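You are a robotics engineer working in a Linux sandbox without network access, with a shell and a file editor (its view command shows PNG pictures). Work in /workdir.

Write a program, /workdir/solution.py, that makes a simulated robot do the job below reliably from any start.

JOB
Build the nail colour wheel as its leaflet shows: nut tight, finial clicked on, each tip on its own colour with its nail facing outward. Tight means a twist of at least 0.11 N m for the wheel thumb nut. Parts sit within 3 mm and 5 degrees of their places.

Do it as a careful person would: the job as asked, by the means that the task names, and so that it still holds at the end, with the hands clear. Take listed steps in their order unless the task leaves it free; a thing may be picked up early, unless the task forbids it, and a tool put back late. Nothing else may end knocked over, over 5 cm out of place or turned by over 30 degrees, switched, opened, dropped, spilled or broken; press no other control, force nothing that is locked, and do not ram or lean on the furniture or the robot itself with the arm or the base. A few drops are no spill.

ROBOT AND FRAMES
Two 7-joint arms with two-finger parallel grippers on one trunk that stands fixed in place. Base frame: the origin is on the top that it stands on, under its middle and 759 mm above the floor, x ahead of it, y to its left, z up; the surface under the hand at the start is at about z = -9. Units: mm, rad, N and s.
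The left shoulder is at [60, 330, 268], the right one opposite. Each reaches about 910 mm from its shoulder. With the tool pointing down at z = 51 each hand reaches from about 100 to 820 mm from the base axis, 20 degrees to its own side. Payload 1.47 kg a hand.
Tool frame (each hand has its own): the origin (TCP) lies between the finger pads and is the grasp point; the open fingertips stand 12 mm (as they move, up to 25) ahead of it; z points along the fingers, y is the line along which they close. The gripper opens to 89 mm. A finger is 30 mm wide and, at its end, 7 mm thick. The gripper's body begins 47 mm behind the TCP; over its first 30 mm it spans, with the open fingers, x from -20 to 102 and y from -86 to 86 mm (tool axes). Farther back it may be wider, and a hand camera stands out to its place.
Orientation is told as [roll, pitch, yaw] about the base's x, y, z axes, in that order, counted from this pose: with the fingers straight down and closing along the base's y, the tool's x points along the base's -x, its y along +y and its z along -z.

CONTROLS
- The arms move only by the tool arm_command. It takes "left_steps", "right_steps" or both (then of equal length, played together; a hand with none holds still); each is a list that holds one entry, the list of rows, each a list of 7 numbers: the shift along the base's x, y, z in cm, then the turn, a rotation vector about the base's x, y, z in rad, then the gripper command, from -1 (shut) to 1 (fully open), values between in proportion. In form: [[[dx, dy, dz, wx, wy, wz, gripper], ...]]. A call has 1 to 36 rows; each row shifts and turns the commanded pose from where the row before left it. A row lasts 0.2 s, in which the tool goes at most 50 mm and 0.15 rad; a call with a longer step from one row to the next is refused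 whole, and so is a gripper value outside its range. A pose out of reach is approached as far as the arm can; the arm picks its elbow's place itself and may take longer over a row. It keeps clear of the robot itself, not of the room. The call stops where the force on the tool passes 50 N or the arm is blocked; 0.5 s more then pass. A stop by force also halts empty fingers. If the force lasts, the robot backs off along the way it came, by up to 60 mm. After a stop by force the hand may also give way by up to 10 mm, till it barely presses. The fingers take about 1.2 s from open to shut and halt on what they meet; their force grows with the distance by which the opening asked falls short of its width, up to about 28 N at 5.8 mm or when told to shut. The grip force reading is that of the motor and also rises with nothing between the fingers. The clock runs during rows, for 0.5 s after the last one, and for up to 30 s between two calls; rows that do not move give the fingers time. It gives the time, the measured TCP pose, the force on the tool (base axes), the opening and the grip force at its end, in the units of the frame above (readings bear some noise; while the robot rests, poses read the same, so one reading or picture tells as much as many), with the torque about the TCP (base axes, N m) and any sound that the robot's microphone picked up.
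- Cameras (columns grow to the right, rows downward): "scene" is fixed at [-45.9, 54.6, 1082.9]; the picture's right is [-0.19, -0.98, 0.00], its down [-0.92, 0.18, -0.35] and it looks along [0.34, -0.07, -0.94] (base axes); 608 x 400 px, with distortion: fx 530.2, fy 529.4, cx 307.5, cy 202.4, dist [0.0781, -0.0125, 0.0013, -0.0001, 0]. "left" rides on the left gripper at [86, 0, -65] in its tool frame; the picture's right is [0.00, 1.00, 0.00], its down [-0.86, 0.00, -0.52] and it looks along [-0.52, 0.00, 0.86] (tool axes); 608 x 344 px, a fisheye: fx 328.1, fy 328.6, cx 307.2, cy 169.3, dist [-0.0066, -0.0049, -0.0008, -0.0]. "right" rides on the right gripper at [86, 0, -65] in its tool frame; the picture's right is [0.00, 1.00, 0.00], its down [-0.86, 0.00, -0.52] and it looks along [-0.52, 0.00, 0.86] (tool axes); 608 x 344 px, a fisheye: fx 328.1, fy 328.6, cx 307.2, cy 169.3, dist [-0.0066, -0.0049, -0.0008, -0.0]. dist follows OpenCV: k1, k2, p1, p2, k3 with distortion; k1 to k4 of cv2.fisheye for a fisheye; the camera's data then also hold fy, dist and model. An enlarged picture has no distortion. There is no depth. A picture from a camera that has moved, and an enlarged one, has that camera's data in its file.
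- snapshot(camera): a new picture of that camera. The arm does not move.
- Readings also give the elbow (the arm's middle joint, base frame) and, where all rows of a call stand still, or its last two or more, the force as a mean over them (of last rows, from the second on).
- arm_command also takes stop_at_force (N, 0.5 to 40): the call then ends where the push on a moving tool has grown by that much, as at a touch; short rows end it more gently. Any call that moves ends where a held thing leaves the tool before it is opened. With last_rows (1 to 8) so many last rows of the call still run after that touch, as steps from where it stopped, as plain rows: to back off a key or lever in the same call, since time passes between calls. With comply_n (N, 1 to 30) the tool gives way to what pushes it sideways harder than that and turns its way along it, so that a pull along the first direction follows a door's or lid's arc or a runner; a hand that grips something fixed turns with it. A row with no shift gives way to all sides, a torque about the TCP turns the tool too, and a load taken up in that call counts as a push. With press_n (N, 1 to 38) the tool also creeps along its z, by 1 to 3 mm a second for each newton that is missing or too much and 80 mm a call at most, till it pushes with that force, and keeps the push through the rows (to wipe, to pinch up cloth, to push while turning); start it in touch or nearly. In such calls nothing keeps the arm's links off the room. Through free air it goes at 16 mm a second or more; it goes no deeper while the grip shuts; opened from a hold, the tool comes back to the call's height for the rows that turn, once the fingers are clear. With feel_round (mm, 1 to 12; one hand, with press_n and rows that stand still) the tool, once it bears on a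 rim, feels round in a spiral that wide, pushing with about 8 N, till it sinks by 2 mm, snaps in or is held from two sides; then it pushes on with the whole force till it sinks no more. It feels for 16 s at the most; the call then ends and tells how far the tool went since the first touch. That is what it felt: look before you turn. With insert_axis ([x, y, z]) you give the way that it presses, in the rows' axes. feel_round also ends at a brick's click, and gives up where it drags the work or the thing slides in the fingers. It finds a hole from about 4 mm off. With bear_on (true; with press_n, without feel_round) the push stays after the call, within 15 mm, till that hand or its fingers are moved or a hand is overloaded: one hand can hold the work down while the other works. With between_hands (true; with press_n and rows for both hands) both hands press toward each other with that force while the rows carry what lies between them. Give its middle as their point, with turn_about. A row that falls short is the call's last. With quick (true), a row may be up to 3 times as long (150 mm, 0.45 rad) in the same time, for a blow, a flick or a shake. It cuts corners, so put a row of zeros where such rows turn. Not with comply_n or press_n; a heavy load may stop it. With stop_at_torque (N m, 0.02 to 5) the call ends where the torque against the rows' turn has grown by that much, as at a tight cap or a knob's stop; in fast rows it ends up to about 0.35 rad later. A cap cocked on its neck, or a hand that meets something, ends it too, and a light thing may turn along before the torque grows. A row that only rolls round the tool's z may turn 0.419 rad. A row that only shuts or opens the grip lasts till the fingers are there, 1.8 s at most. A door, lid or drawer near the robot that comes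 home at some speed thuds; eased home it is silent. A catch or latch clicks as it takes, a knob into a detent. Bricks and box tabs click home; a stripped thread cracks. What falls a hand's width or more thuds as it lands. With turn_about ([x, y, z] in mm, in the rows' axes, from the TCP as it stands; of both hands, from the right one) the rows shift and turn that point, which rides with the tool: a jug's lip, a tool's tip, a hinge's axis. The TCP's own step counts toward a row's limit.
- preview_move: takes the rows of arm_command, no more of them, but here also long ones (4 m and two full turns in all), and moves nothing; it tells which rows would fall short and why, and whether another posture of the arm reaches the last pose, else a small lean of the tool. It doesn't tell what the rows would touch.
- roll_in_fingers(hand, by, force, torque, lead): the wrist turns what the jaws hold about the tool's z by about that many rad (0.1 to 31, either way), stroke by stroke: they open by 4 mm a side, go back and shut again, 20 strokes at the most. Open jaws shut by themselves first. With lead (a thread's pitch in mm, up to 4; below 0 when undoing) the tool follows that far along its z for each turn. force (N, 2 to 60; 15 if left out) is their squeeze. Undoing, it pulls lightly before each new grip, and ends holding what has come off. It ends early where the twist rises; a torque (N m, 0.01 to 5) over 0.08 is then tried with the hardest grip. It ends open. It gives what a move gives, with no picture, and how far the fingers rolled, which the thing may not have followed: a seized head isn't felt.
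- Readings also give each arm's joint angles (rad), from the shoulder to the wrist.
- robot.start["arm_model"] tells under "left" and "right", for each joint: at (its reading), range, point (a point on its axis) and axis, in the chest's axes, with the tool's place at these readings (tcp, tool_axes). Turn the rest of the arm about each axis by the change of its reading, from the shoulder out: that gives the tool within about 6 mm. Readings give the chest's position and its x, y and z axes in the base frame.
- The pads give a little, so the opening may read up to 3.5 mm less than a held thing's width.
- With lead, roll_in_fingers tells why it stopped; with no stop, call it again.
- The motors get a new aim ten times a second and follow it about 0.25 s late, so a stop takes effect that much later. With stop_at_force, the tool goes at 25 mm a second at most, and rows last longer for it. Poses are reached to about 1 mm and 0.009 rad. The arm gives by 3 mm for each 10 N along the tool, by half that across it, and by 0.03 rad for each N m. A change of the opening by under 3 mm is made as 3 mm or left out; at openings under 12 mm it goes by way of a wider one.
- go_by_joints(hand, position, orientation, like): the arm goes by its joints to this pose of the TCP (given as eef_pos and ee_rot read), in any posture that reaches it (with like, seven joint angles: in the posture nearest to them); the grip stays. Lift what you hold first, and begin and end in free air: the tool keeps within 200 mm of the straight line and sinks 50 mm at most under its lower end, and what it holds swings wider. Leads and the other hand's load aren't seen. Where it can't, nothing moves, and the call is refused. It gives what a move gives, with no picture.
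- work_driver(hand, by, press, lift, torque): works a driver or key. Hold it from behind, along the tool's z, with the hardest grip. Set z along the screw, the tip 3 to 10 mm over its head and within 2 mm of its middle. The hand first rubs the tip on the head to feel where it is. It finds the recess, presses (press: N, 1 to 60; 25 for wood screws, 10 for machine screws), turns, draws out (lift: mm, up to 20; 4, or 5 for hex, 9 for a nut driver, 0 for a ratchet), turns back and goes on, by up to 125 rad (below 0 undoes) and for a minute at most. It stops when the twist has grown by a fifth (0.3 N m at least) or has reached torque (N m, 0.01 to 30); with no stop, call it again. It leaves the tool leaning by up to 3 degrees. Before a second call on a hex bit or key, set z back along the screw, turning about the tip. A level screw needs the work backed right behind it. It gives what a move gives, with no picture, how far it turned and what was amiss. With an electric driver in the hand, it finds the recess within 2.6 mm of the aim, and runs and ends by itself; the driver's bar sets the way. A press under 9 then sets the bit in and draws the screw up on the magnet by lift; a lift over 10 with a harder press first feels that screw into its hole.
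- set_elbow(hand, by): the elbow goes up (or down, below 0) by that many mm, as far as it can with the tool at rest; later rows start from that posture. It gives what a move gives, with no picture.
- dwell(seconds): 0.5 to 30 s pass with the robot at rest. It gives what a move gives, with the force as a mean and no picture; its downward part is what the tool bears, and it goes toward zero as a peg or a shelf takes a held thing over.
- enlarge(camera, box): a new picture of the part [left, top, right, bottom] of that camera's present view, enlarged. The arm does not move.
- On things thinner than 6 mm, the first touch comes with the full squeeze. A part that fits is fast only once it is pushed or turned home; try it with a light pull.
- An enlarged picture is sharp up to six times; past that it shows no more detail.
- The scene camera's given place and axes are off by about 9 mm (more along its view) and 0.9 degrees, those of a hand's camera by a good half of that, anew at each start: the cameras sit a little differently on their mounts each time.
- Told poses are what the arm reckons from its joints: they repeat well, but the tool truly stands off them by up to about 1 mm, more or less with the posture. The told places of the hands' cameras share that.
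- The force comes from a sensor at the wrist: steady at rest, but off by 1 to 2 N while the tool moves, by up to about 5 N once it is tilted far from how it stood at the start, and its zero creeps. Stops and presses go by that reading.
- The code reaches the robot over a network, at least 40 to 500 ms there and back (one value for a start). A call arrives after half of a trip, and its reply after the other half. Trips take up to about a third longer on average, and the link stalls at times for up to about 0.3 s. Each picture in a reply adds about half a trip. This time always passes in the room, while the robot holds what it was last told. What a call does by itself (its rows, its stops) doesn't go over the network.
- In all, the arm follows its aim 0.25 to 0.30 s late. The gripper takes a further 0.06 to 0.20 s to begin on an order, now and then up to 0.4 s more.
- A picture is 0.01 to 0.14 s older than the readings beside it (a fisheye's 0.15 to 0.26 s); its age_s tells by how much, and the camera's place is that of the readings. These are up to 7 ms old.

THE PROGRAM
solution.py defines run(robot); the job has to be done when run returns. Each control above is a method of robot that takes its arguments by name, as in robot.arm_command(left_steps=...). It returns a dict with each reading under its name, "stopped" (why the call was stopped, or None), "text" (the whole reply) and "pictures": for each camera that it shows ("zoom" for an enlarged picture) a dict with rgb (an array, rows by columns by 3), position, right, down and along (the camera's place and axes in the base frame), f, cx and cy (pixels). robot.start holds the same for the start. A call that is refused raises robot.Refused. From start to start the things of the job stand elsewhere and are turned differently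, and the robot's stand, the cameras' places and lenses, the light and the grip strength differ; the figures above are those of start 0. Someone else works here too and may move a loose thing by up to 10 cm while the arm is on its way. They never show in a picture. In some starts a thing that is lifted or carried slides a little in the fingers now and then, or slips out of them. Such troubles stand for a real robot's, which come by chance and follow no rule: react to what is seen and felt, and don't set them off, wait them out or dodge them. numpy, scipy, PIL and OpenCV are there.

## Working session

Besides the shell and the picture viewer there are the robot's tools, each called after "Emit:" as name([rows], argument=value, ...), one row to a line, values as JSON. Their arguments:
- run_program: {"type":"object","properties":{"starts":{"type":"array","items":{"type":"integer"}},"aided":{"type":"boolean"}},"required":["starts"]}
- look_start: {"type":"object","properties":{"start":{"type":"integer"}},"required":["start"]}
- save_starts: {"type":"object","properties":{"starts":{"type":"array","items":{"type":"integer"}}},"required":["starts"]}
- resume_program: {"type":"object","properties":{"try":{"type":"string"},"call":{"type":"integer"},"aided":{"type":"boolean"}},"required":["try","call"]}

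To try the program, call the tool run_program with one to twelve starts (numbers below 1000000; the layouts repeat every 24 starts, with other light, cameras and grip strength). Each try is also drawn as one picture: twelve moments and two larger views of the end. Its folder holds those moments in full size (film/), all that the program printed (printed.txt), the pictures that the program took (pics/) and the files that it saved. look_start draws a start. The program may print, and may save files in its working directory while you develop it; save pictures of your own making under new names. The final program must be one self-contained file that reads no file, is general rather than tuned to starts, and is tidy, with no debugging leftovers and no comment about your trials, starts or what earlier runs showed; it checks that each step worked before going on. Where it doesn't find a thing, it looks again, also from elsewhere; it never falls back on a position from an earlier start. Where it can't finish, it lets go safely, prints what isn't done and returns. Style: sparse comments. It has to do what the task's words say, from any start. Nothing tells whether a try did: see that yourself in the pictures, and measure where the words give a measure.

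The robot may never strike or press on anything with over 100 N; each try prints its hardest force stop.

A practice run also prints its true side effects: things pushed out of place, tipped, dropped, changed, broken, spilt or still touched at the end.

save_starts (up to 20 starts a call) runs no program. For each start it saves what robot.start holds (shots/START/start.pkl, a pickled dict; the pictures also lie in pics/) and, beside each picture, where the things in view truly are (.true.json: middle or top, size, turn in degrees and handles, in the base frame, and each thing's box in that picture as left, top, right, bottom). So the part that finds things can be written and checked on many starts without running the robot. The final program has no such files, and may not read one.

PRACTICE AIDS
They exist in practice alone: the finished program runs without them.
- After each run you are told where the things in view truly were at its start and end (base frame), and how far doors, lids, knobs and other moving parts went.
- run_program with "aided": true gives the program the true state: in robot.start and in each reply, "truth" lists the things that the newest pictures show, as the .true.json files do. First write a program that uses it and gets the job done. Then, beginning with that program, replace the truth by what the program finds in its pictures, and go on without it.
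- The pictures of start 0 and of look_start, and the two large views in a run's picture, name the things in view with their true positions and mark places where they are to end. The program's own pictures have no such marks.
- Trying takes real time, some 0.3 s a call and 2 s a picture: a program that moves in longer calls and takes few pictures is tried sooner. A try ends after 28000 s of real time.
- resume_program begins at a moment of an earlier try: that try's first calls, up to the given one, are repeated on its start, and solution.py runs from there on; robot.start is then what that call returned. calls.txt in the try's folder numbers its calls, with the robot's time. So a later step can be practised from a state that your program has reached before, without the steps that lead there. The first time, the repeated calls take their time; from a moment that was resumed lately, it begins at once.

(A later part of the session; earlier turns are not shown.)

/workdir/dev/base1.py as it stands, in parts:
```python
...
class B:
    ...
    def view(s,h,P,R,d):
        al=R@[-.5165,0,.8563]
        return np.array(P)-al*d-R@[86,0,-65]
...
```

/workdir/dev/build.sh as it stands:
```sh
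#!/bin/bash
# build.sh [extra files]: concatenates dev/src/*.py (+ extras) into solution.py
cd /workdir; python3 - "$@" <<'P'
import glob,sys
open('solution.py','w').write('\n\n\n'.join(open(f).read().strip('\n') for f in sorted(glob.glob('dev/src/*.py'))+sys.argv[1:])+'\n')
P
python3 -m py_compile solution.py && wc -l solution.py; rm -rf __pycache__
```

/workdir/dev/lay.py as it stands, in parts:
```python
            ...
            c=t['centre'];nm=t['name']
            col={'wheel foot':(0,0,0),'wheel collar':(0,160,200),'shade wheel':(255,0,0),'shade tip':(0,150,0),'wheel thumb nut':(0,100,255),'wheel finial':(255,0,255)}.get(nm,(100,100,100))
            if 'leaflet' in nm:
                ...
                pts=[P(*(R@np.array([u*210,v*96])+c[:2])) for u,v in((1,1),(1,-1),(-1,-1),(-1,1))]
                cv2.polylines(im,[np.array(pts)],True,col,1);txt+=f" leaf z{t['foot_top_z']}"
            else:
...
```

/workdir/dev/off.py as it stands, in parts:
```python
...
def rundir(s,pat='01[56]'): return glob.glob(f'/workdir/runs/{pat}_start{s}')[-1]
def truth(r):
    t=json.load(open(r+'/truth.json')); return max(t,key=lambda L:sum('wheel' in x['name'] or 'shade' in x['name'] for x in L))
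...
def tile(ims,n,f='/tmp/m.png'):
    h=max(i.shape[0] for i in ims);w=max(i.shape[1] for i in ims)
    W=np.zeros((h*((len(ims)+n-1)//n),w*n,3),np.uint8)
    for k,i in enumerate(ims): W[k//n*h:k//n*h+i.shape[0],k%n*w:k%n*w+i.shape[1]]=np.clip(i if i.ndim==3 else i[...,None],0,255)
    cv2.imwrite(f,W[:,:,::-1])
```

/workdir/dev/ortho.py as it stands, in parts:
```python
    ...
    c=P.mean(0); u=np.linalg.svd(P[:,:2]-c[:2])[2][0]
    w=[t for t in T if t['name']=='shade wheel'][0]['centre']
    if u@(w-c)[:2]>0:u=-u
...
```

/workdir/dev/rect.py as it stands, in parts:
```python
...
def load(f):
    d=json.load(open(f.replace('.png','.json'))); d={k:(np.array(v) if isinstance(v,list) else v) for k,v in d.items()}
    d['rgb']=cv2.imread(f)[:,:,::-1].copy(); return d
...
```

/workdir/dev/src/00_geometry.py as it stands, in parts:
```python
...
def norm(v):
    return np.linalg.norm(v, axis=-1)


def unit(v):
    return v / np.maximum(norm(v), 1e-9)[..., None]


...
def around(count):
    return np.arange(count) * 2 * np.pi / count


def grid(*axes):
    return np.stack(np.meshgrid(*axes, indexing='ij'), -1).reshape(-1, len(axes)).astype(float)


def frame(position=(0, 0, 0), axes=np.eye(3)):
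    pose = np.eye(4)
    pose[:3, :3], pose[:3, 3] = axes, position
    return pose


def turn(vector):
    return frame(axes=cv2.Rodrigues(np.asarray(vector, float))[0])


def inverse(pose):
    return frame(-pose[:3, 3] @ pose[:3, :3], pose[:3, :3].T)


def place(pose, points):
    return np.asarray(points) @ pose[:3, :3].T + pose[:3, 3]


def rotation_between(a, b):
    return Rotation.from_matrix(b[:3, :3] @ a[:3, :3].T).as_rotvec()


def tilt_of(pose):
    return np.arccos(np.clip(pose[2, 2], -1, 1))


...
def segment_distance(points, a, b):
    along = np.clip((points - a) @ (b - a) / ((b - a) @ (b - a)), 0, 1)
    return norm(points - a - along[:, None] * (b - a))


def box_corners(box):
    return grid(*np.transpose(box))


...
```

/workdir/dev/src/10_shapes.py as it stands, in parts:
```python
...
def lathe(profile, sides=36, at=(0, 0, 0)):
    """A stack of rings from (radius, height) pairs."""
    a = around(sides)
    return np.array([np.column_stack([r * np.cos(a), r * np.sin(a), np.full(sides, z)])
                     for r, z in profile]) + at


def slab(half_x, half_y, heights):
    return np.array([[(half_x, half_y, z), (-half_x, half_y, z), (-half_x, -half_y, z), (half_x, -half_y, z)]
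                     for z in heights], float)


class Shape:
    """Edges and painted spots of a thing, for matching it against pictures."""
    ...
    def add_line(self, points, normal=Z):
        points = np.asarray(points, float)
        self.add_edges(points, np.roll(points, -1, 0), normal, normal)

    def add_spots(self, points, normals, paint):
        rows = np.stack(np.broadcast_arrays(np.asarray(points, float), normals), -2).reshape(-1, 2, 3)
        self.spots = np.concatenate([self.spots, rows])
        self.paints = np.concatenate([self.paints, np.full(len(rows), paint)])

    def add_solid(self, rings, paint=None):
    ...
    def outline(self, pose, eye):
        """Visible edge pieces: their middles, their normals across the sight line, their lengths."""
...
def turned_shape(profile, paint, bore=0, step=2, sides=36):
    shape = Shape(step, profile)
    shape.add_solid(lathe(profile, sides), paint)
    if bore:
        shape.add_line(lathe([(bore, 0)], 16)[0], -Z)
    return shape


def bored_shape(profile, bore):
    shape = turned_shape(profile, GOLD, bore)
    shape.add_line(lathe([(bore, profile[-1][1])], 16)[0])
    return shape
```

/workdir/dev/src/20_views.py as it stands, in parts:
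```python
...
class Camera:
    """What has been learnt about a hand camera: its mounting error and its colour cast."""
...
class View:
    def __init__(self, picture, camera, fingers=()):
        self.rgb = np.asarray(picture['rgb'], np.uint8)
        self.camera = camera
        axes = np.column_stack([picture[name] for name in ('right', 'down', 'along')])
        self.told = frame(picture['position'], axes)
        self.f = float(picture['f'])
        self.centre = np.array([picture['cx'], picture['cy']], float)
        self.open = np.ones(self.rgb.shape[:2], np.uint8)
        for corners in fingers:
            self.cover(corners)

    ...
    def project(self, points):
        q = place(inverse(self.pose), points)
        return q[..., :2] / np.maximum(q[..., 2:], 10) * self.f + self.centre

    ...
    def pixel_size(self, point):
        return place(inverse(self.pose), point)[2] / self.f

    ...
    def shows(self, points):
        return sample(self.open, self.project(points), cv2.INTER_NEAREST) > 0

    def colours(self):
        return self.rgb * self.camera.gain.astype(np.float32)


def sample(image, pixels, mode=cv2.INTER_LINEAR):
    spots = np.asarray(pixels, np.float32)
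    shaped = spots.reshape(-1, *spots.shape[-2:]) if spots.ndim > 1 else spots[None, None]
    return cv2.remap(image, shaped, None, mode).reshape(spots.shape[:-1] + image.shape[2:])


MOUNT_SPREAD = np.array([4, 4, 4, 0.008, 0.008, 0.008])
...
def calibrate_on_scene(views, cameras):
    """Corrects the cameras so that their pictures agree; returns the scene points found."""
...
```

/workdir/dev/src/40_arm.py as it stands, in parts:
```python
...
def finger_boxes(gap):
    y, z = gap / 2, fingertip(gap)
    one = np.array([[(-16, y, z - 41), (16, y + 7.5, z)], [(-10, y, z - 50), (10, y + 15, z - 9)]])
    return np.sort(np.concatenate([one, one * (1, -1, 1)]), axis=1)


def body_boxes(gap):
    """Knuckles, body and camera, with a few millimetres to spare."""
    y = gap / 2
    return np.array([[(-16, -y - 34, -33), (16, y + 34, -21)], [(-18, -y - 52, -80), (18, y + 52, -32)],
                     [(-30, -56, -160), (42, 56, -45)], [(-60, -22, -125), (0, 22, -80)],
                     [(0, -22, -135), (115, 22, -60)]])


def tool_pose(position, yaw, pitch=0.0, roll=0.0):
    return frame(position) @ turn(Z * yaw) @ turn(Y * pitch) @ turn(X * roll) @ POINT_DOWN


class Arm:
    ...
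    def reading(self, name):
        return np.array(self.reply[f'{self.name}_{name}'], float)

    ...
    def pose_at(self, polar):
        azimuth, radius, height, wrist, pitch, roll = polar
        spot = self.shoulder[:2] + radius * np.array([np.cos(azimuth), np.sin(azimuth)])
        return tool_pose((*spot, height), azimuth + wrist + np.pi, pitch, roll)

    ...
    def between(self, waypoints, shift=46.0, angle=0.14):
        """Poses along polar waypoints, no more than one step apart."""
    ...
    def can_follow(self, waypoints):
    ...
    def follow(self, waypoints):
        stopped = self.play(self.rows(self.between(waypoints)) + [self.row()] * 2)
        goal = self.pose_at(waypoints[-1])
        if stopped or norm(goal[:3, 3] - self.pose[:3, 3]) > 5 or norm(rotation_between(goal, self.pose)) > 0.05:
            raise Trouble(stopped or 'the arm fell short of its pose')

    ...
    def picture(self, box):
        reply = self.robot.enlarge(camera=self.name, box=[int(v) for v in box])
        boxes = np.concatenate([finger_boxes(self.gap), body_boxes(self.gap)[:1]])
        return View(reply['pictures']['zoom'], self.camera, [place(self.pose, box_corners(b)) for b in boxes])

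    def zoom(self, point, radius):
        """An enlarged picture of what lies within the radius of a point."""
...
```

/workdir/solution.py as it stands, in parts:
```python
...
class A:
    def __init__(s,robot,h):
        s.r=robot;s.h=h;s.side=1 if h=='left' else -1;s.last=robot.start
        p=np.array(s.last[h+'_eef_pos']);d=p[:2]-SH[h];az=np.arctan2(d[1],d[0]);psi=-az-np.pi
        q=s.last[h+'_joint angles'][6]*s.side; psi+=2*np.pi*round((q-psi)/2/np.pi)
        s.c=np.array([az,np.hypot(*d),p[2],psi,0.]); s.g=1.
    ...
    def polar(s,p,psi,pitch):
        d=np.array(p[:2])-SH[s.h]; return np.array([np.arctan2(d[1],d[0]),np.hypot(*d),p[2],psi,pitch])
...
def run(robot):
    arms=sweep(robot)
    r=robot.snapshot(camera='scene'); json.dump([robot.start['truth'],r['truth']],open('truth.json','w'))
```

```bash
cd /workdir; cat > dev/src/11_parts.py <<'E'
def tip_shape():
    """The nail's outer face looks along x."""
    shape = turned_shape([(9, 0), (9, 19.5), (7, 22)], WHITE, 3.7)
    across = np.linspace(-1, 1, 7)
    rings = []
    for z, half in [(22, 6.3), (26, 7.2), (32, 7.4), (38, 6.8), (44, 4.8), (48, 2.8), (50, 1.2)]:
        face = np.column_stack([1.5 - (across * half) ** 2 / 18, across * half, np.full(7, z)])
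        rings.append(np.vstack([face, face[::-1] - 0.8 * X]))
    shape.add_solid(np.array(rings), LACQUER)
    return shape


def blank_tip_shape():
    """A tip whose turn about its own axis is not known yet."""
    shape = turned_shape([(9, 0), (9, 19.5), (7, 22)], WHITE)
    for normal in np.vstack([np.eye(3), -np.eye(3)]):
        shape.add_spots(grid([0], [0], np.linspace(27, 46, 40)), normal, LACQUER)
    shape.middle = 25 * Z
    return shape


def wheel_shape():
    shape = Shape(4, [(80, 0), (80, 4.9), (16, 5), (16, 22)])
    shape.add_solid(lathe([(80, 0), (80, PLATE)], 120))
    shape.add_solid(lathe([(16, PLATE), (16, 22)], 30), WHITE)
    shape.add_line(lathe([(4.4, 22)], 16)[0])
    for spin in around(10):
        arcs = [[(r * np.cos(a), r * np.sin(a), PLATE) for a in np.linspace(-1, 1, n) * way * (np.pi / 10 - 1 / r)]
                for r, n, way in ((78, 11, 1), (36, 6, -1))]
        shape.add_line(place(turn(Z * spin), np.vstack(arcs)))
        shape.add_spots(place(turn(Z * spin), grid([48, 70], [-8, 8], [PLATE])), Z, LACQUER)
        shape.add_solid(place(turn(Z * spin), lathe([(3, 0), (3, 10.5), (1.8, 12)], 12, (PEG_RING, 0, PLATE))))
    return shape


def board_shape():
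    shape = Shape(20)
    shape.add_line(slab(*BOARD[:2], [0])[0])
    shape.add_spots(grid(np.linspace(-360, 360, 13), [-85, 0, 85], [0]), Z, GREY)
    return shape


def leaflet_shape():
    """The card's outline, its frames and its drawings; the origin is the middle of its lower edge."""
    def on_card(points):
        return np.array(points) @ np.array([X, CARD_UP])

    shape, front = Shape(15), np.cross(X, CARD_UP)
    for normal in (front, -front):
        shape.add_line(on_card([(-210, 0), (210, 0), (210, 304), (-210, 304)]), normal)
    for x, low, high in ((201, 5.5, 272), (67, 5.5, 272), (201, 94.5, 184)):
        shape.add_line(on_card([(-x, low), (x, low), (x, high), (-x, high)]), front)
    for x, v, width, height in ((135, 231, 22, 12), (135, 44, 24, 24), (0, 44, 28, 20), (-135, 207, 18, 10)):
        shape.add_spots(on_card([(x + width * np.cos(a), v + height * np.sin(a)) for a in around(6)]), front, LACQUER)
    shape.add_spots(on_card(grid([-190, -78, -55, 55, 80, 190], [30, 160, 215, 245])), front, WHITE)
    shape.cloud = np.vstack([on_card(grid(np.arange(-210, 211, 14), np.arange(0, 305, 12.5))),
                             on_card(grid(np.arange(-210, 211, 5), [2, 8])),
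                             grid([-127, 127], [90, 135, 180], np.arange(0, 240, 30))])
    return shape


PLATE, PEG_RING = 5.0, 63.0
BOARD = np.array([380.0, 100.0, 8.0])
CARD_UP = np.array([0, 0.489, 0.872])
SHAPES = {
    'foot': turned_shape([(60, 0), (60, 11), (57, 14), (4, 16), (4, 67), (3, 67.1), (3, 94)], DARK, step=4, sides=60),
    'collar': bored_shape([(12, 0), (12, 30)], 4.3),
    'wheel': wheel_shape(),
    'nut': bored_shape([(7.5, 0), (7.5, 3.9), (12.75, 4), (12.75, 15)], 3.2),
    'finial': turned_shape([(9, 0), (9, 13), (13, 21), (7.5, 32)], PINK, 3.2),
    'tip': tip_shape(),
    'blank tip': blank_tip_shape(),
    'board': board_shape(),
    'leaflet': leaflet_shape(),
}


class Part:
    def __init__(self, kind, pose, name=None):
        self.kind, self.pose, self.name = kind, pose, name or kind
        self.shape = SHAPES[kind]

    @property
    def middle(self):
        return place(self.pose, self.shape.middle)
E
cat > dev/src/50_space.py <<'E'
# ---------------------------------------------------------------- free space

def tube(a, b, radius, step=15):
    along = unit(np.subtract(b, a, dtype=float))
    side = unit(np.cross(along, X + 0.3 * Y + 0.1 * Z))
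    heights = np.linspace(0, norm(np.subtract(b, a)), int(norm(np.subtract(b, a)) / step) + 2)
    rings = lathe([(radius, z) for z in heights], int(7 * radius / step) + 3)
    return place(frame(a, np.column_stack([side, np.cross(along, side), along])), rings.reshape(-1, 3))


ROBOT_CLOUD = np.vstack(
    [tube((0, 0, 0), (0, 0, 110), 56), tube((15, 0, 127), (-90, 0, 500), 20),
     grid(np.linspace(-100, 86, 14), np.linspace(-28, 28, 5), [100, 130])]
    + [tube((60, y, low), (60, y, high), r) for y in (-330, 330) for low, high, r in ((0, 20, 62), (20, 200, 52), (200, 330, 80))])


class Space:
    """What is in the way: a cloud of points above a ground of known height."""

    def __init__(self, cloud, ground):
        self.cloud, self.ground = cloud, ground
        self.tree = cKDTree(cloud)

    def clearance(self, pose, gap, load=None):
        """The least room round the hand and its load (points in the tool's frame), up to 30 mm."""
        fingers, body = finger_boxes(gap), body_boxes(gap)
        points = place(inverse(pose), self.cloud)
        points = points[(abs(points - (28, 0, -65)) < (118, 130, 125)).all(1)]
        boxes = np.concatenate([fingers, body])[:, :, None]
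        room = norm(np.maximum(np.maximum(boxes[:, 0] - points, points - boxes[:, 1]), 0)).min(initial=30)
        corners = place(pose, np.vstack([box_corners(box) for box in body]))
        room = min(room, (corners[:, 2] - self.ground(corners)).min())
        if load is not None:
            room = min(room, self.tree.query(place(pose, load), distance_upper_bound=30)[0].min())
        return room

    def allows(self, arm, pose, gap, load=None, margin=12):
        links = arm.links(pose)
        if links is None:
            return False
        spine = np.concatenate([np.linspace(a, b, n) for a, b, n in zip(links, links[1:], (3, 3, 9))])
        if self.tree.query(spine, distance_upper_bound=80)[0].min() < 58 + margin:
            return False
        return self.clearance(pose, gap, load) >= margin

    def aloft(self, arm, pose, gap, load):
        """Whether the hand may travel through this pose."""
        low = place(pose, np.vstack([box_corners(finger_boxes(gap)[0])] + ([] if load is None else [load])))
        return (low[:, 2] - self.ground(low)).min() > 10 and self.allows(arm, pose, gap, load)

    def route(self, arm, start, goal, gap, load=None):
        """The lowest clear way between two polar poses, as waypoints."""
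        def level(polar):
            return np.array([polar[0], np.clip(polar[1], 300, 620), polar[2], polar[3], 0, 0])

        if abs(goal[3]) > 2.9:
            return None
        floor = max(start[2], goal[2])
        heights = [-1e3, *(floor + rise for rise in (0, 15, 35, 60, 90, 130, 190, 260, 340) if floor + rise < 440)]
        for height, detour in itertools.product(heights, ([], [level(start), level(goal)])):
            way = [np.array([*p[:2], max(p[2], height), *p[3:]]) for p in (start, *detour, goal)]
            across = [arm.pose_at(way[0]), *arm.between(way, 30, 0.25)]
            upright = arm.between([start, way[0]], 20) + arm.between([goal, way[-1]], 20)
            if (all(self.aloft(arm, pose, gap, load) for pose in across[::-1])
                    and all(self.allows(arm, pose, gap, load, 1) for pose in upright)):
                return [start, *way, goal]
        return None
E
cat > dev/src/60_eyes.py <<'E'
# ---------------------------------------------------------------- finding things

class Scene:
    """What is known about the table, and the looking that keeps it up to date."""

    def __init__(self, robot):
        self.arms = [Arm(robot, 'left'), Arm(robot, 'right')]
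        self.active = None
        self.parts = {}
        self.table = 0.0
        self.board = self.leaflet = None
        self.clutter = np.zeros((0, 3))

    def on_board(self, points, margin=0.0):
        return (abs(place(inverse(self.board), points)[..., :2]) < BOARD[:2] - margin).all(-1)

    def ground(self, points):
        plates = (abs(points[..., 0] - 55) < 88) & (abs(abs(points[..., 1]) - 338) < 70)
        return np.maximum(self.table + BOARD[2] * self.on_board(points, -2), np.where(plates, 0, self.table))

    def space(self, without=()):
        clouds = [place(part.pose, part.shape.cloud) for part in (self.leaflet, *self.parts.values())
                  if part is not None and part not in without]
        return Space(np.vstack([ROBOT_CLOUD, self.clutter, *clouds]), self.ground)

    def rest_pose(self, arm):
        return np.array([1.4 * arm.side, 430, 370, -arm.side * np.pi / 2, LOOK_DOWN, 0])

    def use(self, arm):
        """Only one arm at a time leaves its rest."""
        if self.active not in (None, arm):
            self.travel(self.active, self.active.pose_at(self.rest_pose(self.active)))
        self.active = arm

    def travel(self, arm, pose, space=None, load=None):
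        way = (space or self.space()).route(arm, arm.here(), arm.polar(pose), arm.gap, load)
        if way is None or not arm.can_follow(way):
            raise NoWay('no clear way for the arm')
        arm.follow(way)

    def sweep(self):
        """Pictures of the whole table from both hands, high above everything."""
        for arm in self.arms:
            start = arm.here()
            arm.follow([start, np.array([*start[:2], 370, *start[3:]])])
        for arm in sorted(self.arms, key=lambda a: -a.side * a.here()[0]):
            arm.opening = OPEN
            arm.follow([arm.here(), self.rest_pose(arm)])
        self.active, views = None, []
        inward = [(azimuth, 430, 360, -90, LOOK_DOWN) for azimuth in range(80, -71, -25)]
        outward = [(-50, 480, 470, -20, 0.2), (-25, 380, 480, 70, LOOK_DOWN), (10, 420, 380, 90, LOOK_DOWN),
                   (45, 450, 480, 60, 0.2)]
        for arm in self.arms:
            for azimuth, radius, height, wrist, pitch in inward + outward:
                azimuth, wrist = np.radians([azimuth, wrist]) * arm.side
                arm.follow([arm.here(), np.array([azimuth, radius, height, wrist, pitch, 0])])
                views += [arm.picture((left, 0, left + 275, 275)) for left in (45, 292)]
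            arm.follow([arm.here(), self.rest_pose(arm)])
        return views

    def look(self, arm, point, radius, count, seen=()):
        """Close pictures of a point from sides that differ from each other and from those seen."""
        self.use(arm)
        space, views = self.space(), []
        blockers = space.cloud[(norm(space.cloud - point) > radius * 0.7) & (norm(space.cloud - point) < 350)][::2]
        azimuth = arm.polar(frame(point))[0]
        options = []
        for wrist, pitch, aside, distance in itertools.product(
                np.linspace(-2.6, 2.6, 11), (0, LOOK_DOWN), (-0.5, 0, 0.5), (210, 290, 400)):
            eye = tool_pose(point, azimuth + wrist + np.pi, pitch) @ HAND_CAMERA
            sight = eye[:3, :3] @ unit(np.array([aside, -0.15, 1]))
            eye[:3, 3] = point - sight * max(distance, distance + 2.6 * radius - 180)
            pose = eye @ inverse(HAND_CAMERA)
            cost = distance / 150 + 5 * abs(np.arccos(-sight[2]) - 0.55)
            options.append((pose, arm.polar(pose), sight, eye[:3, 3], cost))
        options = [(*option[:3], option[4] + 4 * (segment_distance(blockers, point, option[3]) < 17).any())
                   for option in options if arm.links(option[0]) is not None]
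        while options and len(views) < count:
            here, sights = arm.here(), [unit(point - view.eye) for view in (*seen, *views)]
            options.sort(key=lambda o: o[3] + norm((o[1] - here) * (1.5, 0.004, 0.004, 0.5, 1, 1))
                         + sum(12 * max(0.85 - norm(o[2] - sight), 0) for sight in sights))
            pose = options.pop(0)[0]
            try:
                if space.aloft(arm, pose, arm.gap, None):
                    self.travel(arm, pose, space)
                    views.append(arm.zoom(point, radius))
            except NoWay:
                continue
        return views
E
cat >> dev/src/00_geometry.py <<'E'


class NoWay(Trouble):
    """A move that could not be planned; nothing has moved."""
E
cat > dev/collect2.py <<'E'
def run(robot):
    import json, pickle, time
    sc = Scene(robot)
    t0=time.time()
    views = sc.sweep()
    T = robot.snapshot(camera='scene')['truth']
    json.dump([robot.start['truth'], T], open('truth.json', 'w'))
    for t in robot.start['truth']:
        if all(norm(np.subtract(t['centre'], u['centre'])) > 25 or u['name']!=t['name'] for u in T): T.append(t)
    P = calibrate_on_scene(views, [a.camera for a in sc.arms])
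    kinds = {'wheel foot': 'foot', 'wheel collar': 'collar', 'shade wheel': 'wheel', 'wheel thumb nut': 'nut', 'wheel finial': 'finial', 'shade tip': 'tip'}
    for i, t in enumerate(T):
        if t['name'] in kinds:
            k = kinds[t['name']]; sc.parts[i] = Part(k, frame(t['centre'] - SHAPES[k].middle)); sc.parts[i].t = t
        elif 'leaflet' in t['name']:
            sc.leaflet = Part('leaflet', frame([*t['centre'][:2], t['foot_top_z'][0]]) @ turn(Z * np.radians(t['yaw'])) @ frame(-94.5 * Y))
    sc.board = frame([5000, 0, 0]); sc.table = 10
    log = [('survey', None, views)]
    if sc.leaflet:
        foot = [p for p in sc.parts.values() if p.kind == 'foot'][0]
        arm = min(sc.arms, key=lambda a: norm(a.shoulder - foot.middle))
        todo = sorted(sc.parts.values(), key=lambda p: (p.kind != 'wheel', arm.polar(p.pose)[0]))
        for p in todo:
            try:
                v = sc.look(arm, p.middle, p.shape.radius + 14, 7 if p.kind == 'wheel' else 3)
            except Trouble as e:
                print('trouble', p.kind, e); break
            log.append((p.kind, p.t, v))
            print('#', p.kind, len(v), arm.here().round(1), arm.reading('joint angles').round(1), arm.reply['time'], round(time.time()-t0))
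    pickle.dump([(k, t, [(cv2.imencode('.png', v.rgb)[1], cv2.imencode('.png', v.open)[1], v.told, v.f, v.centre, int(v.camera is sc.arms[1].camera)) for v in V]) for k, t, V in log], open('log.pkl', 'wb'))
    print('done', len(log), round(time.time()-t0))
E
sed -i "s/print('#', \(.*\))$/print(\1, file=open('out.txt','a'))/" dev/collect2.py; dev/build.sh dev/collect2.py; time python3 -c "
import solution as s
for k,v in s.SHAPES.items(): print(k,len(v.edges),len(v.spots),len(v.cloud),v.middle,round(v.radius))
print(len(s.ROBOT_CLOUD))"
```

```text
747 solution.py
foot 3000 520 534 [ 0.  0. 47.] 76
collar 716 132 296 [ 0.  0. 15.] 19
wheel 2306 90 538 [ 0.  0. 11.] 81
nut 644 104 188 [0.  0.  7.5] 15
finial 880 161 284 [ 0.  0. 16.] 18
tip 970 175 235 [ 0.  0. 25.] 27
blank tip 540 351 168 [ 0.  0. 25.] 14
board 96 39 64 [0. 0. 0.] 391
leaflet 406 48 993 [  0.      0.    132.544] 285
2467
real	0m0.462s
user	0m0.605s
sys	0m0.036s
```

Emit:
run_program(starts=[33,41], aided=true)

```text
start 33: the program ran to its end; ended at 229 s after 221 calls; force stops 0; side effects: none; picture: runs/017_start33/film.png
truly, at the start (base frame, mm): wheel foot middle [382.0, 281.0, 55.0], turned 155.0 degrees; wheel collar middle [461.0, 459.0, 11.0], turned 34.0 degrees; shade wheel middle [607.0, 505.0, 19.0], turned -87.0 degrees; shade tip middle [88.0, 6.0, 9.0], turned 132.0 degrees; shade tip middle [128.0, 182.0, 9.0], turned -141.0 degrees; shade tip middle [248.0, 177.0, 33.0], turned 96.0 degrees; shade tip middle [472.0, 362.0, 33.0], turned 156.0 degrees; shade tip middle [236.0, 285.0, 9.0], turned 38.0 degrees; shade tip middle [220.0, -44.0, 33.0], turned 141.0 degrees; shade tip middle [214.0, 131.0, 33.0], turned 52.0 degrees; shade tip middle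 [249.0, 36.0, 33.0], turned 166.0 degrees; shade tip middle [51.0, 151.0, 25.0], turned -166.0 degrees; shade tip middle [176.0, -19.0, 33.0], turned -176.0 degrees; wheel thumb nut middle [527.0, 362.0, 15.0], turned -139.0 degrees; wheel finial middle [522.0, 300.0, 20.0], turned 120.0 degrees; colour wheel leaflet middle [576.0, 82.0, 133.0], turned -142.0 degrees
truly, at the end (base frame, mm): wheel foot middle [382.0, 281.0, 55.0], turned 155.0 degrees; wheel collar middle [461.0, 459.0, 11.0], turned 34.0 degrees; shade wheel middle [607.0, 505.0, 19.0], turned -87.0 degrees; shade tip middle [88.0, 6.0, 9.0], turned 132.0 degrees; shade tip middle [128.0, 182.0, 9.0], turned -141.0 degrees; shade tip middle [248.0, 177.0, 33.0], turned 96.0 degrees; shade tip middle [472.0, 362.0, 33.0], turned 156.0 degrees; shade tip middle [236.0, 285.0, 9.0], turned 38.0 degrees; shade tip middle [220.0, -44.0, 33.0], turned 141.0 degrees; shade tip middle [214.0, 131.0, 33.0], turned 52.0 degrees; shade tip middle [249.0, 36.0, 33.0], turned 166.0 degrees; shade tip middle [51.0, 151.0, 25.0], turned -166.0 degrees; shade tip middle [176.0, -19.0, 33.0], turned -176.0 degrees; wheel thumb nut middle [527.0, 362.0, 15.0], turned -139.0 degrees; wheel finial middle [522.0, 300.0, 20.0], turned 120.0 degrees; wheel board middle [428.0, 262.0, 4.0], turned -139.0 degrees
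done 16 223

start 41: the program ran to its end; ended at 282 s after 220 calls; force stops 0; side effects: none; picture: runs/017_start41/film.png
truly, at the start (base frame, mm): wheel foot middle [256.0, -321.0, 48.0], turned -136.0 degrees; wheel collar middle [520.0, -383.0, 17.0], turned -82.0 degrees; shade wheel middle [154.0, -135.0, 13.0], turned -73.0 degrees; shade tip middle [408.0, -356.0, 26.0], turned 142.0 degrees; shade tip middle [461.0, -607.0, 18.0], turned 85.0 degrees; shade tip middle [433.0, -457.0, 26.0], turned 164.0 degrees; shade tip middle [641.0, -382.0, 26.0], turned -108.0 degrees; shade tip middle [569.0, -447.0, 26.0], turned -49.0 degrees; shade tip middle [478.0, -465.0, 26.0], turned 52.0 degrees; shade tip middle [549.0, -609.0, 2.0], turned -39.0 degrees; shade tip middle [598.0, -480.0, 26.0], turned 144.0 degrees; shade tip middle [653.0, -595.0, 26.0], turned 77.0 degrees; shade tip middle [502.0, -486.0, 26.0], turned 137.0 degrees; wheel thumb nut middle [410.0, -406.0, 9.0], turned 148.0 degrees; wheel finial middle [376.0, -106.0, 7.0], turned 65.0 degrees; colour wheel leaflet middle [554.0, -116.0, 126.0], turned -40.0 degrees
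truly, at the end (base frame, mm): wheel foot middle [256.0, -321.0, 48.0], turned -136.0 degrees; wheel collar middle [520.0, -383.0, 17.0], turned -82.0 degrees; shade wheel middle [154.0, -135.0, 13.0], turned -73.0 degrees; shade tip middle [408.0, -356.0, 26.0], turned 142.0 degrees; shade tip middle [461.0, -607.0, 18.0], turned 85.0 degrees; shade tip middle [433.0, -457.0, 26.0], turned 164.0 degrees; shade tip middle [641.0, -382.0, 26.0], turned -108.0 degrees; shade tip middle [569.0, -447.0, 26.0], turned -49.0 degrees; shade tip middle [478.0, -465.0, 26.0], turned 52.0 degrees; shade tip middle [549.0, -609.0, 2.0], turned -39.0 degrees; shade tip middle [598.0, -480.0, 26.0], turned 144.0 degrees; shade tip middle [653.0, -595.0, 26.0], turned 77.0 degrees; shade tip middle [502.0, -486.0, 26.0], turned 137.0 degrees; wheel thumb nut middle [410.0, -406.0, 9.0], turned 148.0 degrees; wheel finial middle [376.0, -106.0, 7.0], turned 65.0 degrees; colour wheel leaflet middle [554.0, -116.0, 126.0], turned -40.0 degrees
done 16 251
```

```bash
cd /workdir; cat runs/017_start*/out.txt; cat >> dev/off.py <<'E'
def load_log(s,pat='01[789]'):
    r=rundir(s,pat);C=[Camera(),Camera()];L=[]
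    for k,t,W in pickle.load(open(r+'/log.pkl','rb')):
        V=[]
        for rgb,op,told,f,c,h in W:
            v=View.__new__(View);v.rgb=cv2.imdecode(rgb,1);v.open=cv2.imdecode(op,0);v.told=told;v.f=f;v.centre=c;v.camera=C[h];V.append(v)
        L.append((k,t,V))
    c=f'/tmp/cal2_{s}.pkl'
    if os.path.exists(c):
        P,E=pickle.load(open(c,'rb'))
        for k,e in zip(C,E): k.error,k.gain=e
    else:
        P=calibrate_on_scene(L[0][2],C);pickle.dump((P,[(k.error,k.gain) for k in C]),open(c,'wb'))
    return L,C,P,truth(r)
E
cat > /tmp/t.py <<'E'
exec(open('/workdir/dev/off.py').read())
for s in (41,33):
    L,C,P,T=load_log(s);print(len(P),[c.error*[1,1,1,100,100,100] for c in C],np.median(P[abs(P[:,2]+5)<12,2]))
tile([cv2.resize(v.rgb*(.6+.4*v.open[...,None]),(200,200),interpolation=3) for k,t,V in L[1:] for v in V],10)
E
python3 /tmp/t.py
```

```text
wheel 7 [ 3.000e-01  4.518e+02  1.824e+02 -1.500e+00  0.000e+00 -0.000e+00] [ 1.5 -1.2 -1.3  2.1 -1.2  1.6 -0.7] 104.7 112
tip 3 [-2.400e+00  1.733e+02  2.006e+02  2.000e-01  0.000e+00  0.000e+00] [ 2.5 -1.2 -0.1  2.9 -0.1  1.4  0.4] 118.2 124
tip 3 [ -1.4 446.7 183.9  -1.2   0.    0. ] [ 1.3 -0.   0.1  2.2  0.   1.  -1.2] 132.2 135
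tip 3 [ -0.9 373.6 118.8  -0.8   0.5  -0. ] [ 1.2 -0.3 -0.4  2.8  0.8  0.4 -1.7] 138.9 141
tip 3 [ -1.1 313.  141.6  -1.6   0.   -0. ] [ 1.2 -0.4 -0.   2.7 -0.   0.8 -1.6] 146.3 148
tip 3 [ -2.  161.2 184.1   0.3  -0.   -0. ] [ 1.6 -1.3  0.3  3.   0.3  1.5 -0. ] 159.3 158
tip 3 [ -1.2 280.8 141.6   2.3  -0.    0. ] [ 0.7 -0.6  0.5  2.8  0.4  0.9  2. ] 168.8 166
tip 3 [ -0.5 170.9 120.3  -2.    0.5  -0. ] [ 0.9 -0.9 -1.   2.9 -0.3  1.2 -2. ] 179.4 175
tip 3 [ -0.9 311.2 141.6  -2.4   0.   -0. ] [ 1.7 -0.6 -0.8  2.7 -0.5  0.9 -2. ] 185.9 181
tip 3 [  0.4 170.5  94.8  -2.7   0.5   0. ] [ 0.6 -1.  -1.3  2.8 -0.6  1.4 -2.2] 193.8 188
foot 3 [ -0.4 235.  208.3  -0.8   0.    0. ] [ 0.8 -0.9 -0.3  2.8 -0.3  1.3 -0.5] 200.9 195
finial 3 [1.000e-01 3.610e+02 1.067e+02 4.000e-01 5.000e-01 0.000e+00] [ 0.4 -0.3 -0.5  2.9 -1.4  0.3  1.6] 208.9 202
nut 3 [ 2.000e-01  5.101e+02  1.238e+02 -7.000e-01  0.000e+00  0.000e+00] [ 0.6  0.4 -0.9  2.   0.4  0.9 -1. ] 216.0 209
tip 3 [  0.4 379.7 119.   -2.4   0.5  -0. ] [ 1.3 -0.9 -1.7  2.1 -0.5  1.3 -2. ] 222.5 215
collar 3 [ 2.000e-01  3.357e+02  1.196e+02 -9.000e-01  0.000e+00 -0.000e+00] [ 0.7 -0.5 -1.   2.7 -0.5  0.8 -0.5] 229.1 222
wheel 7 [  0.7 293.8 177.6  -2.2   0.   -0. ] [ 0.4 -0.6  0.3  2.7  0.2  1.   2. ] 139.2 133
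tip 3 [-4.000e-01  5.432e+02  1.037e+02 -1.200e+00  5.000e-01  0.000e+00] [-0.   0.4 -0.2  2.  -0.7  0.8  1.9] 150.5 141
tip 3 [ -0.7 604.4 110.7   0.7   0.   -0. ] [-0.7  0.6 -0.   1.6  0.   1.  -0.7] 161.1 150
tip 3 [-4.000e-01  5.354e+02  1.121e+02 -1.100e+00  5.000e-01 -0.000e+00] [ 0.3  0.3 -0.6  2.1 -0.6  0.6  1.7] 170.8 157
tip 3 [-5.000e-01  4.640e+02  1.345e+02  2.000e-01  0.000e+00 -0.000e+00] [ 1.4 -0.3 -1.9  2.2 -0.4  0.9  0.1] 180.5 165
tip 3 [ -0.6 360.6 111.8   2.4   0.5   0. ] [ 1.  -1.1 -1.6  2.2 -0.6  1.4 -1.9] 190.2 173
tip 3 [-2.000e-01  3.533e+02  1.358e+02  9.000e-01 -0.000e+00 -0.000e+00] [ 1.  -0.6 -1.1  2.6 -0.7  1.  -0.4] 199.5 182
tip 3 [-4.000e-01  4.562e+02  1.125e+02 -4.000e-01  5.000e-01  0.000e+00] [ 1.8  0.  -2.3  2.6 -1.1  0.2  1.4] 209.0 191
tip 3 [-2.000e-01  6.157e+02  1.346e+02 -1.600e+00  0.000e+00 -0.000e+00] [ 2.3 -0.8 -2.2  1.5 -0.6  1.2  1.9] 218.1 198
nut 3 [ 1.000e-01  3.637e+02  9.580e+01 -8.000e-01  5.000e-01  0.000e+00] [ 0.9 -0.3 -0.6  2.8 -1.2  0.6  2. ] 227.9 206
collar 3 [-3.000e-01  4.589e+02  1.256e+02  2.000e-01  0.000e+00  0.000e+00] [ 0.8  0.3 -1.2  2.2  0.3  0.8 -0.5] 237.6 215
tip 3 [-2.000e-01  5.121e+02  1.353e+02  2.200e+00 -0.000e+00  0.000e+00] [ 0.4  0.3 -0.7  2.   0.2  0.9 -2.4] 248.5 224
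tip 3 [ -0.4 355.6 112.4   0.8   0.5  -0. ] [ 0.4 -0.6 -1.1  2.9 -0.   0.3 -1.1] 258.2 232
foot 3 [ -0.7 178.9 182.5   2.8   0.5   0. ] [ 0.4 -1.1 -1.   2.6 -0.4  1.7 -2.2] 268.6 240
finial 3 [ 4.000e-01  5.362e+02  2.729e+02  8.000e-01  0.000e+00 -0.000e+00] [ 1.1  0.3 -0.8  1.7  0.2  1.3 -0.9] 281.1 250
4968 [array([-3.33, -3.34,  2.81, -0.23, -0.41, -0.13]), array([ 2.98, -6.82, -4.27,  0.55, -0.26, -0.08])] -6.7315899203055665
3225 [array([-2.22, -2.42, -3.44,  0.24,  0.49,  0.04]), array([-1.71, -0.42,  7.85, -0.71,  0.6 ,  0.25])] 1.1571393657083604
```

View /tmp/m.png

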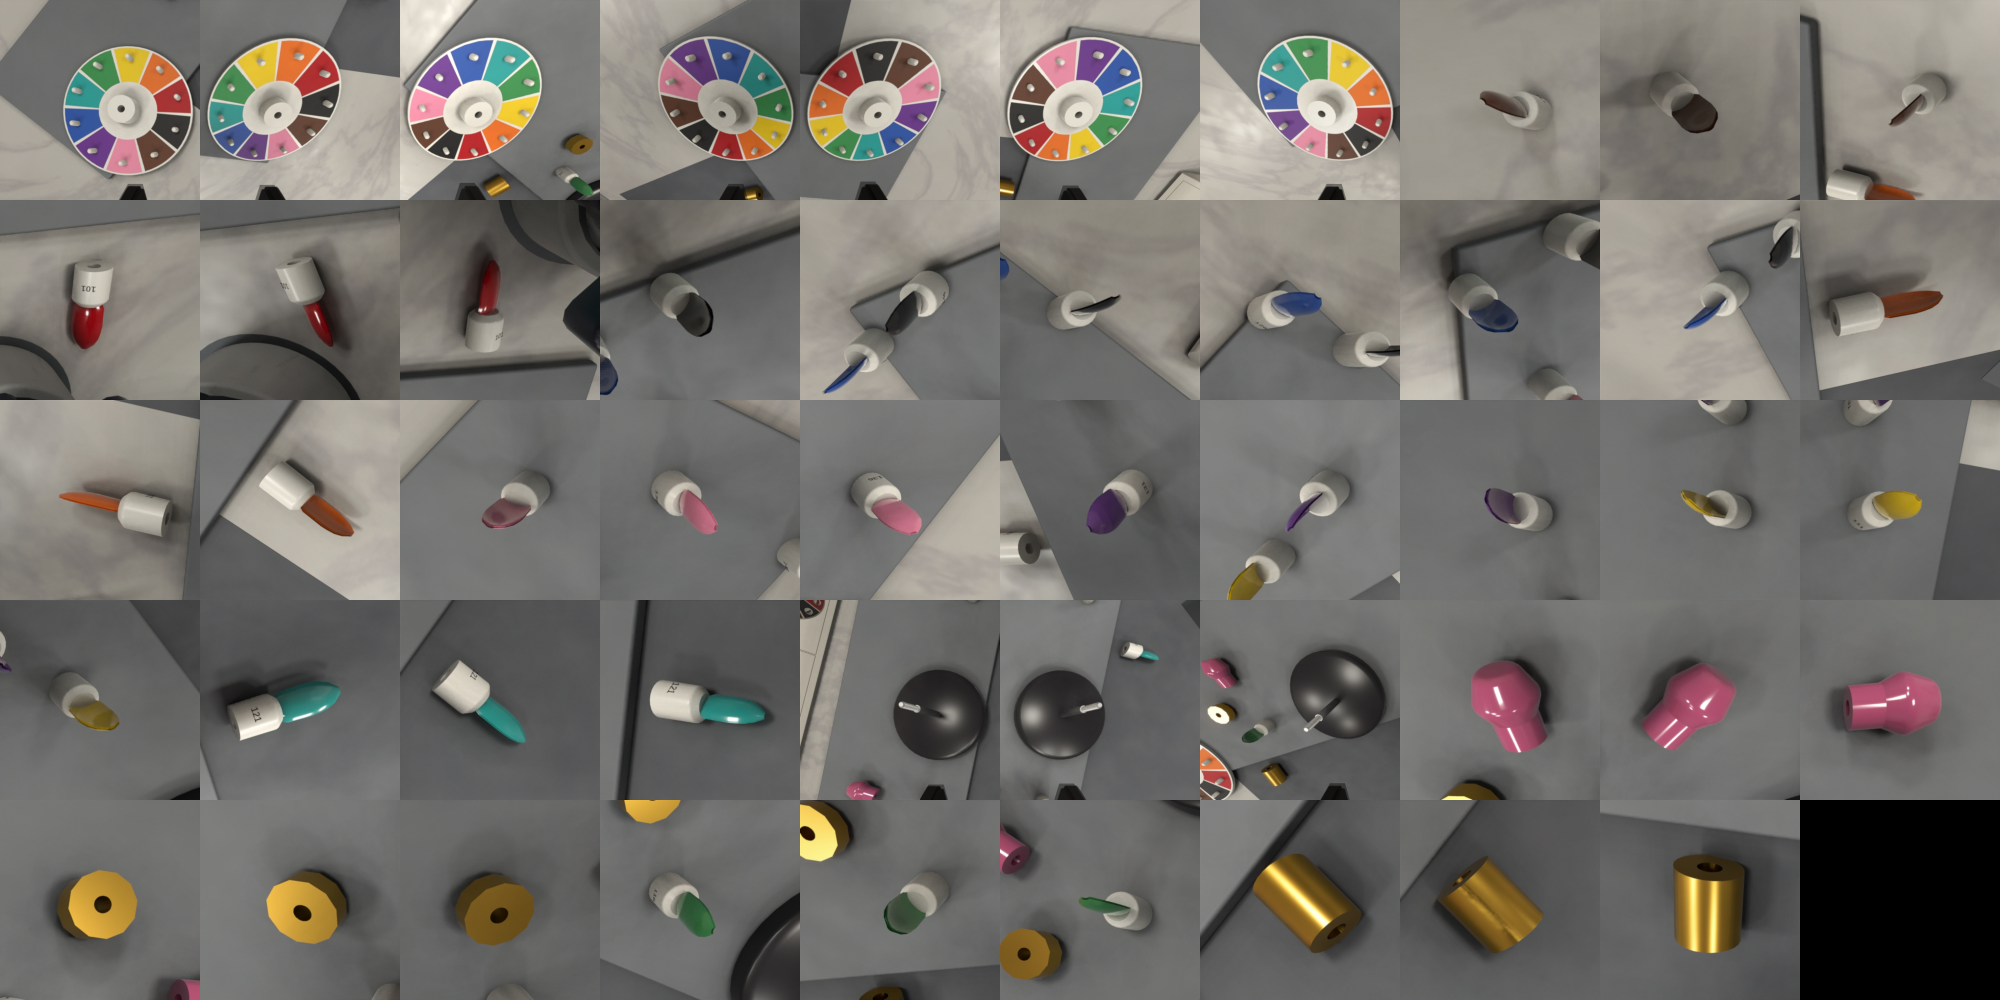

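```bash
cd /workdir
cat > dev/src/30_fit.py <<'E'
# ---------------------------------------------------------------- fitting shapes to pictures

def slopes(image, sigma):
    smooth = cv2.GaussianBlur(image, (0, 0), sigma) * np.float32(sigma)
    return [cv2.Sobel(smooth, -1, *order, scale=1 / 8) for order in ((1, 0), (0, 1))]


def edges_near(view, points, normals, reach):
    """Picture edges across each outline point: their offsets (mm) and how clear they are (0 to 1)."""
    if view.slopes is None:
        view.slopes = slopes(view.colours(), float(np.clip(0.22 / view.pixel_size(points[0]), 0.9, 2.2)))
    pixels = view.project(points)
    across = view.project(points + normals) - pixels
    scale, across = norm(across), unit(across)
    half = int(reach * scale.mean()) + 4
    steps = np.arange(-half, half + 1)
    strip = pixels[:, None] + across[:, None] * steps[:, None]
    gx, gy = (sample(image, strip) for image in view.slopes)
    nx, ny = across.T[:, :, None, None]
    rise, drift = norm(gx * nx + gy * ny), norm(gy * nx - gx * ny)
    before, after = np.roll(rise, 1, 1), np.roll(rise, -1, 1)
    peaks = (rise > before) & (rise >= after) & (abs(steps) < half) & (sample(view.open, strip) > 0)
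    crest = np.maximum(rise - ndimage.grey_opening(rise, (1, 13)) - 1.5 * drift, 0) * peaks
    offsets = steps + 0.5 * (after - before) / np.maximum(2 * rise - before - after, 1e-3) * peaks
    return offsets / scale[:, None], crest / (crest + 3.0)


def shown_outline(shape, pose, view):
    points, normals, lengths = shape.outline(pose, view.eye)
    shown = view.shows(points)
    return points[shown], normals[shown], lengths[shown]


def support(shape, pose, views):
    """How much of the outline the pictures bear out, from 0 to 1."""
    found = total = 0.0
    for view in views:
        points, normals, lengths = shown_outline(shape, pose, view)
        if len(points):
            slack = np.hypot(0.3, 0.8 * view.pixel_size(points[0]))
            offsets, clear = edges_near(view, points, normals, 2 * slack)
            found += lengths @ (clear * np.exp(-0.5 * (offsets / slack) ** 2)).max(1)
            total += lengths.sum()
    return found / (total + shape.radius)


def refine(shape, pose, views, reach=2.0, spread=(5, 5, 5, 0.3, 0.3, 0.3), camera=None):
    """Pulls the outline onto the pictures' edges. The spread says how far the pose may stray;
    a camera that is given has its mounting error adjusted as well."""
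    prior = np.concatenate([spread, MOUNT_SPREAD / 5 if camera else np.full(6, 1e-6)]) ** -2.0
    moved = np.zeros(12)
    for slack in np.geomspace(reach, 0.2, 7):
        middle, strips = place(pose, shape.middle), []
        for view in views:
            points, normals, lengths = shown_outline(shape, pose, view)
            if len(points):
                width = np.hypot(slack, 0.6 * view.pixel_size(middle))
                axes = view.pose[:3, :3]
                gains = np.hstack([normals, np.cross(points - middle, normals),
                                   -normals @ axes, -np.cross(points - view.eye, normals) @ axes])
                strips.append((gains, lengths, width, *edges_near(view, points, normals, 2.5 * width)))
        step = np.zeros(12)
        for _ in range(4):
            stiffness, pull = np.diag(prior), -prior * moved
            for gains, lengths, width, offsets, clear in strips:
                votes = clear ** 2 * np.exp(-0.5 * ((offsets - (gains @ step)[:, None]) / width) ** 2)
                weight = lengths / (votes.sum(1) + 0.15) / (4 * width ** 2)
                stiffness = stiffness + (gains.T * weight * votes.sum(1)) @ gains
                pull = pull + gains.T @ (weight * dot(votes, offsets))
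            step = np.linalg.solve(stiffness, pull)
        moved += step
        pose = frame(middle + step[:3]) @ turn(step[3:6]) @ frame(-middle) @ pose
        if camera:
            camera.error = camera.error + step[6:]
    return pose
E
sed -i 's/^        self.open = np.ones(self.rgb.shape\[:2\], np.uint8)/&\n        self.slopes = None/' dev/src/20_views.py
sed -i 's/v.camera=C\[h\];/v.camera=C[h];v.slopes=None;/' dev/off.py
cat >> dev/off.py <<'E'
def draw(v,shape,pose,size=400,r=None,c=None):
    m=place(pose,shape.middle) if c is None else c;c=v.project(m);h=(r or shape.radius*1.15)/v.pixel_size(m);k=size/2/h
    im=cv2.warpAffine(v.rgb,np.array([[k,0,size/2-c[0]*k],[0,k,size/2-c[1]*k]]),(size,size))
    for p in (v.project(shape.outline(pose,v.eye)[0])-c)*k+size/2: cv2.circle(im,tuple(np.round(p*16).astype(int).tolist()),12,(255,0,0) if 0 else (0,255,255),-1,16,4)
    return im
def true_poses(k,t):
    """candidate poses from a truth entry"""
    S=SHAPES[k];y=np.radians(t['yaw']);tl=np.radians(t['tilt']);c=frame(t['centre']);m=frame(-S.middle)
    if t['tilt']<4: return [c@turn(Z*(y+{'tip':-np.pi/2,'wheel':-np.pi/10}.get(k,0)))@m]
    return [c@turn(Z*h)@turn(Y*tl)@turn(Z*s)@m for h in around(12) for s in around(4 if k=='tip' else 1)]
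E
cat > /tmp/t.py <<'E'
exec(open('/workdir/dev/off.py').read())
out={};ims=[]
for s in (41,33):
    L,C,P,T=load_log(s)
    for i,(k,t,V) in enumerate(L[1:],1):
        S=SHAPES[k];t0=time.time()
        p=max((refine(S,p,V) for p in true_poses(k,t)),key=lambda p:support(S,p,V))
        p=refine(S,p,V,1)
        if k=='wheel':
            e=V[0].camera.error.copy();print(support(S,p,V));p=refine(S,p,V,1,camera=V[0].camera);print((V[0].camera.error-e)*[1,1,1,100,100,100])
        print(k,round(time.time()-t0,1),round(support(S,p,V),2),place(p,S.middle)-t['centre'],t['tilt'],np.degrees(tilt_of(p)).round(1),np.degrees(rotation_between(true_poses(k,t)[0],p)[2]).round(1))
        out[s,i]=p
        if s==33 and i in(3,6,10,14):ims+=[draw(v,S,p,500) for v in V]
    out[s]=[c.error for c in C]
pickle.dump(out,open('/tmp/poses.pkl','wb'))
tile(ims,4)
E
python3 /tmp/t.py
```

```text
0.5984223363570513
[-0.11 -0.16 -0.93 -0.06  0.01  0.13]
wheel 0.7 0.67 [ 0.18  0.7  -0.27] 0 0.2 0.3
tip 0.1 0.32 [-0.53  0.76  0.34] 0 1.4 -20.4
tip 1.6 0.48 [-0.66 -0.03  0.12] 91 91.5 -36.2
tip 0.1 0.36 [-0.95 -0.05  0.79] 0 1.9 11.4
tip 0.1 0.38 [1.67 1.1  0.26] 0 3.6 -1.7
tip 0.1 0.36 [0.2  1.19 0.13] 0 3.7 -1.0
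tip 0.1 0.35 [ 0.48 -0.87  0.47] 0 3.0 -0.2
tip 0.1 0.36 [ 0.85 -1.36  0.31] 0 3.3 19.7
tip 0.1 0.36 [0.73 1.   0.75] 0 2.4 9.1
nut 0.1 0.62 [-0.41  0.05  0.24] 0 0.5 1.0
collar 0.1 0.74 [-0.15  0.11 -0.35] 0 0.0 3.0
tip 0.1 0.4 [ 0.81 -0.86  0.79] 0 2.6 -17.0
tip 0.1 0.33 [-0.74 -0.9   0.59] 0 2.7 -21.0
foot 0.6 0.55 [-0.21  0.03 -0.6 ] 7 6.9 -119.4
finial 0.4 0.56 [0.02 0.17 0.03] 112 112.3 -37.6
0.3972144486636457
[-0.2   0.92  0.2  -0.04 -0.09 -0.13]
wheel 0.7 0.6 [-0.21 -0.23  0.95] 0 0.1 0.2
tip 0.1 0.27 [-0.64 -1.05  0.29] 0 3.1 -18.5
tip 1.5 0.38 [-0.69 -0.86  1.39] 90 89.6 -134.1
tip 0.1 0.35 [-0.67 -1.34  0.05] 0 4.2 -20.9
tip 0.1 0.31 [ 0.21 -1.41  0.65] 0 2.7 18.3
tip 1.6 0.41 [-0.94 -0.07  0.42] 90 90.1 84.8
tip 0.1 0.32 [-0.63 -0.98  1.03] 0 1.9 -22.3
tip 0.1 0.31 [ 0.87  0.99 -1.57] 0 4.0 -20.6
tip 0.1 0.29 [ 1.57 -0.14 -0.36] 0 3.3 5.0
tip 1.6 0.47 [0.63 0.46 0.71] 90 89.4 125.8
foot 0.1 0.59 [0.39 0.67 0.17] 0 0.1 -0.9
finial 0.4 0.48 [-0.27  0.46  0.69] 79 78.7 -61.2
nut 0.1 0.55 [-0.58 -0.46  1.19] 0 0.8 0.9
tip 0.1 0.27 [-0.41  0.72  0.54] 0 2.7 -13.6
collar 0.4 0.61 [0.7  0.12 0.93] 90 89.9 123.4
```

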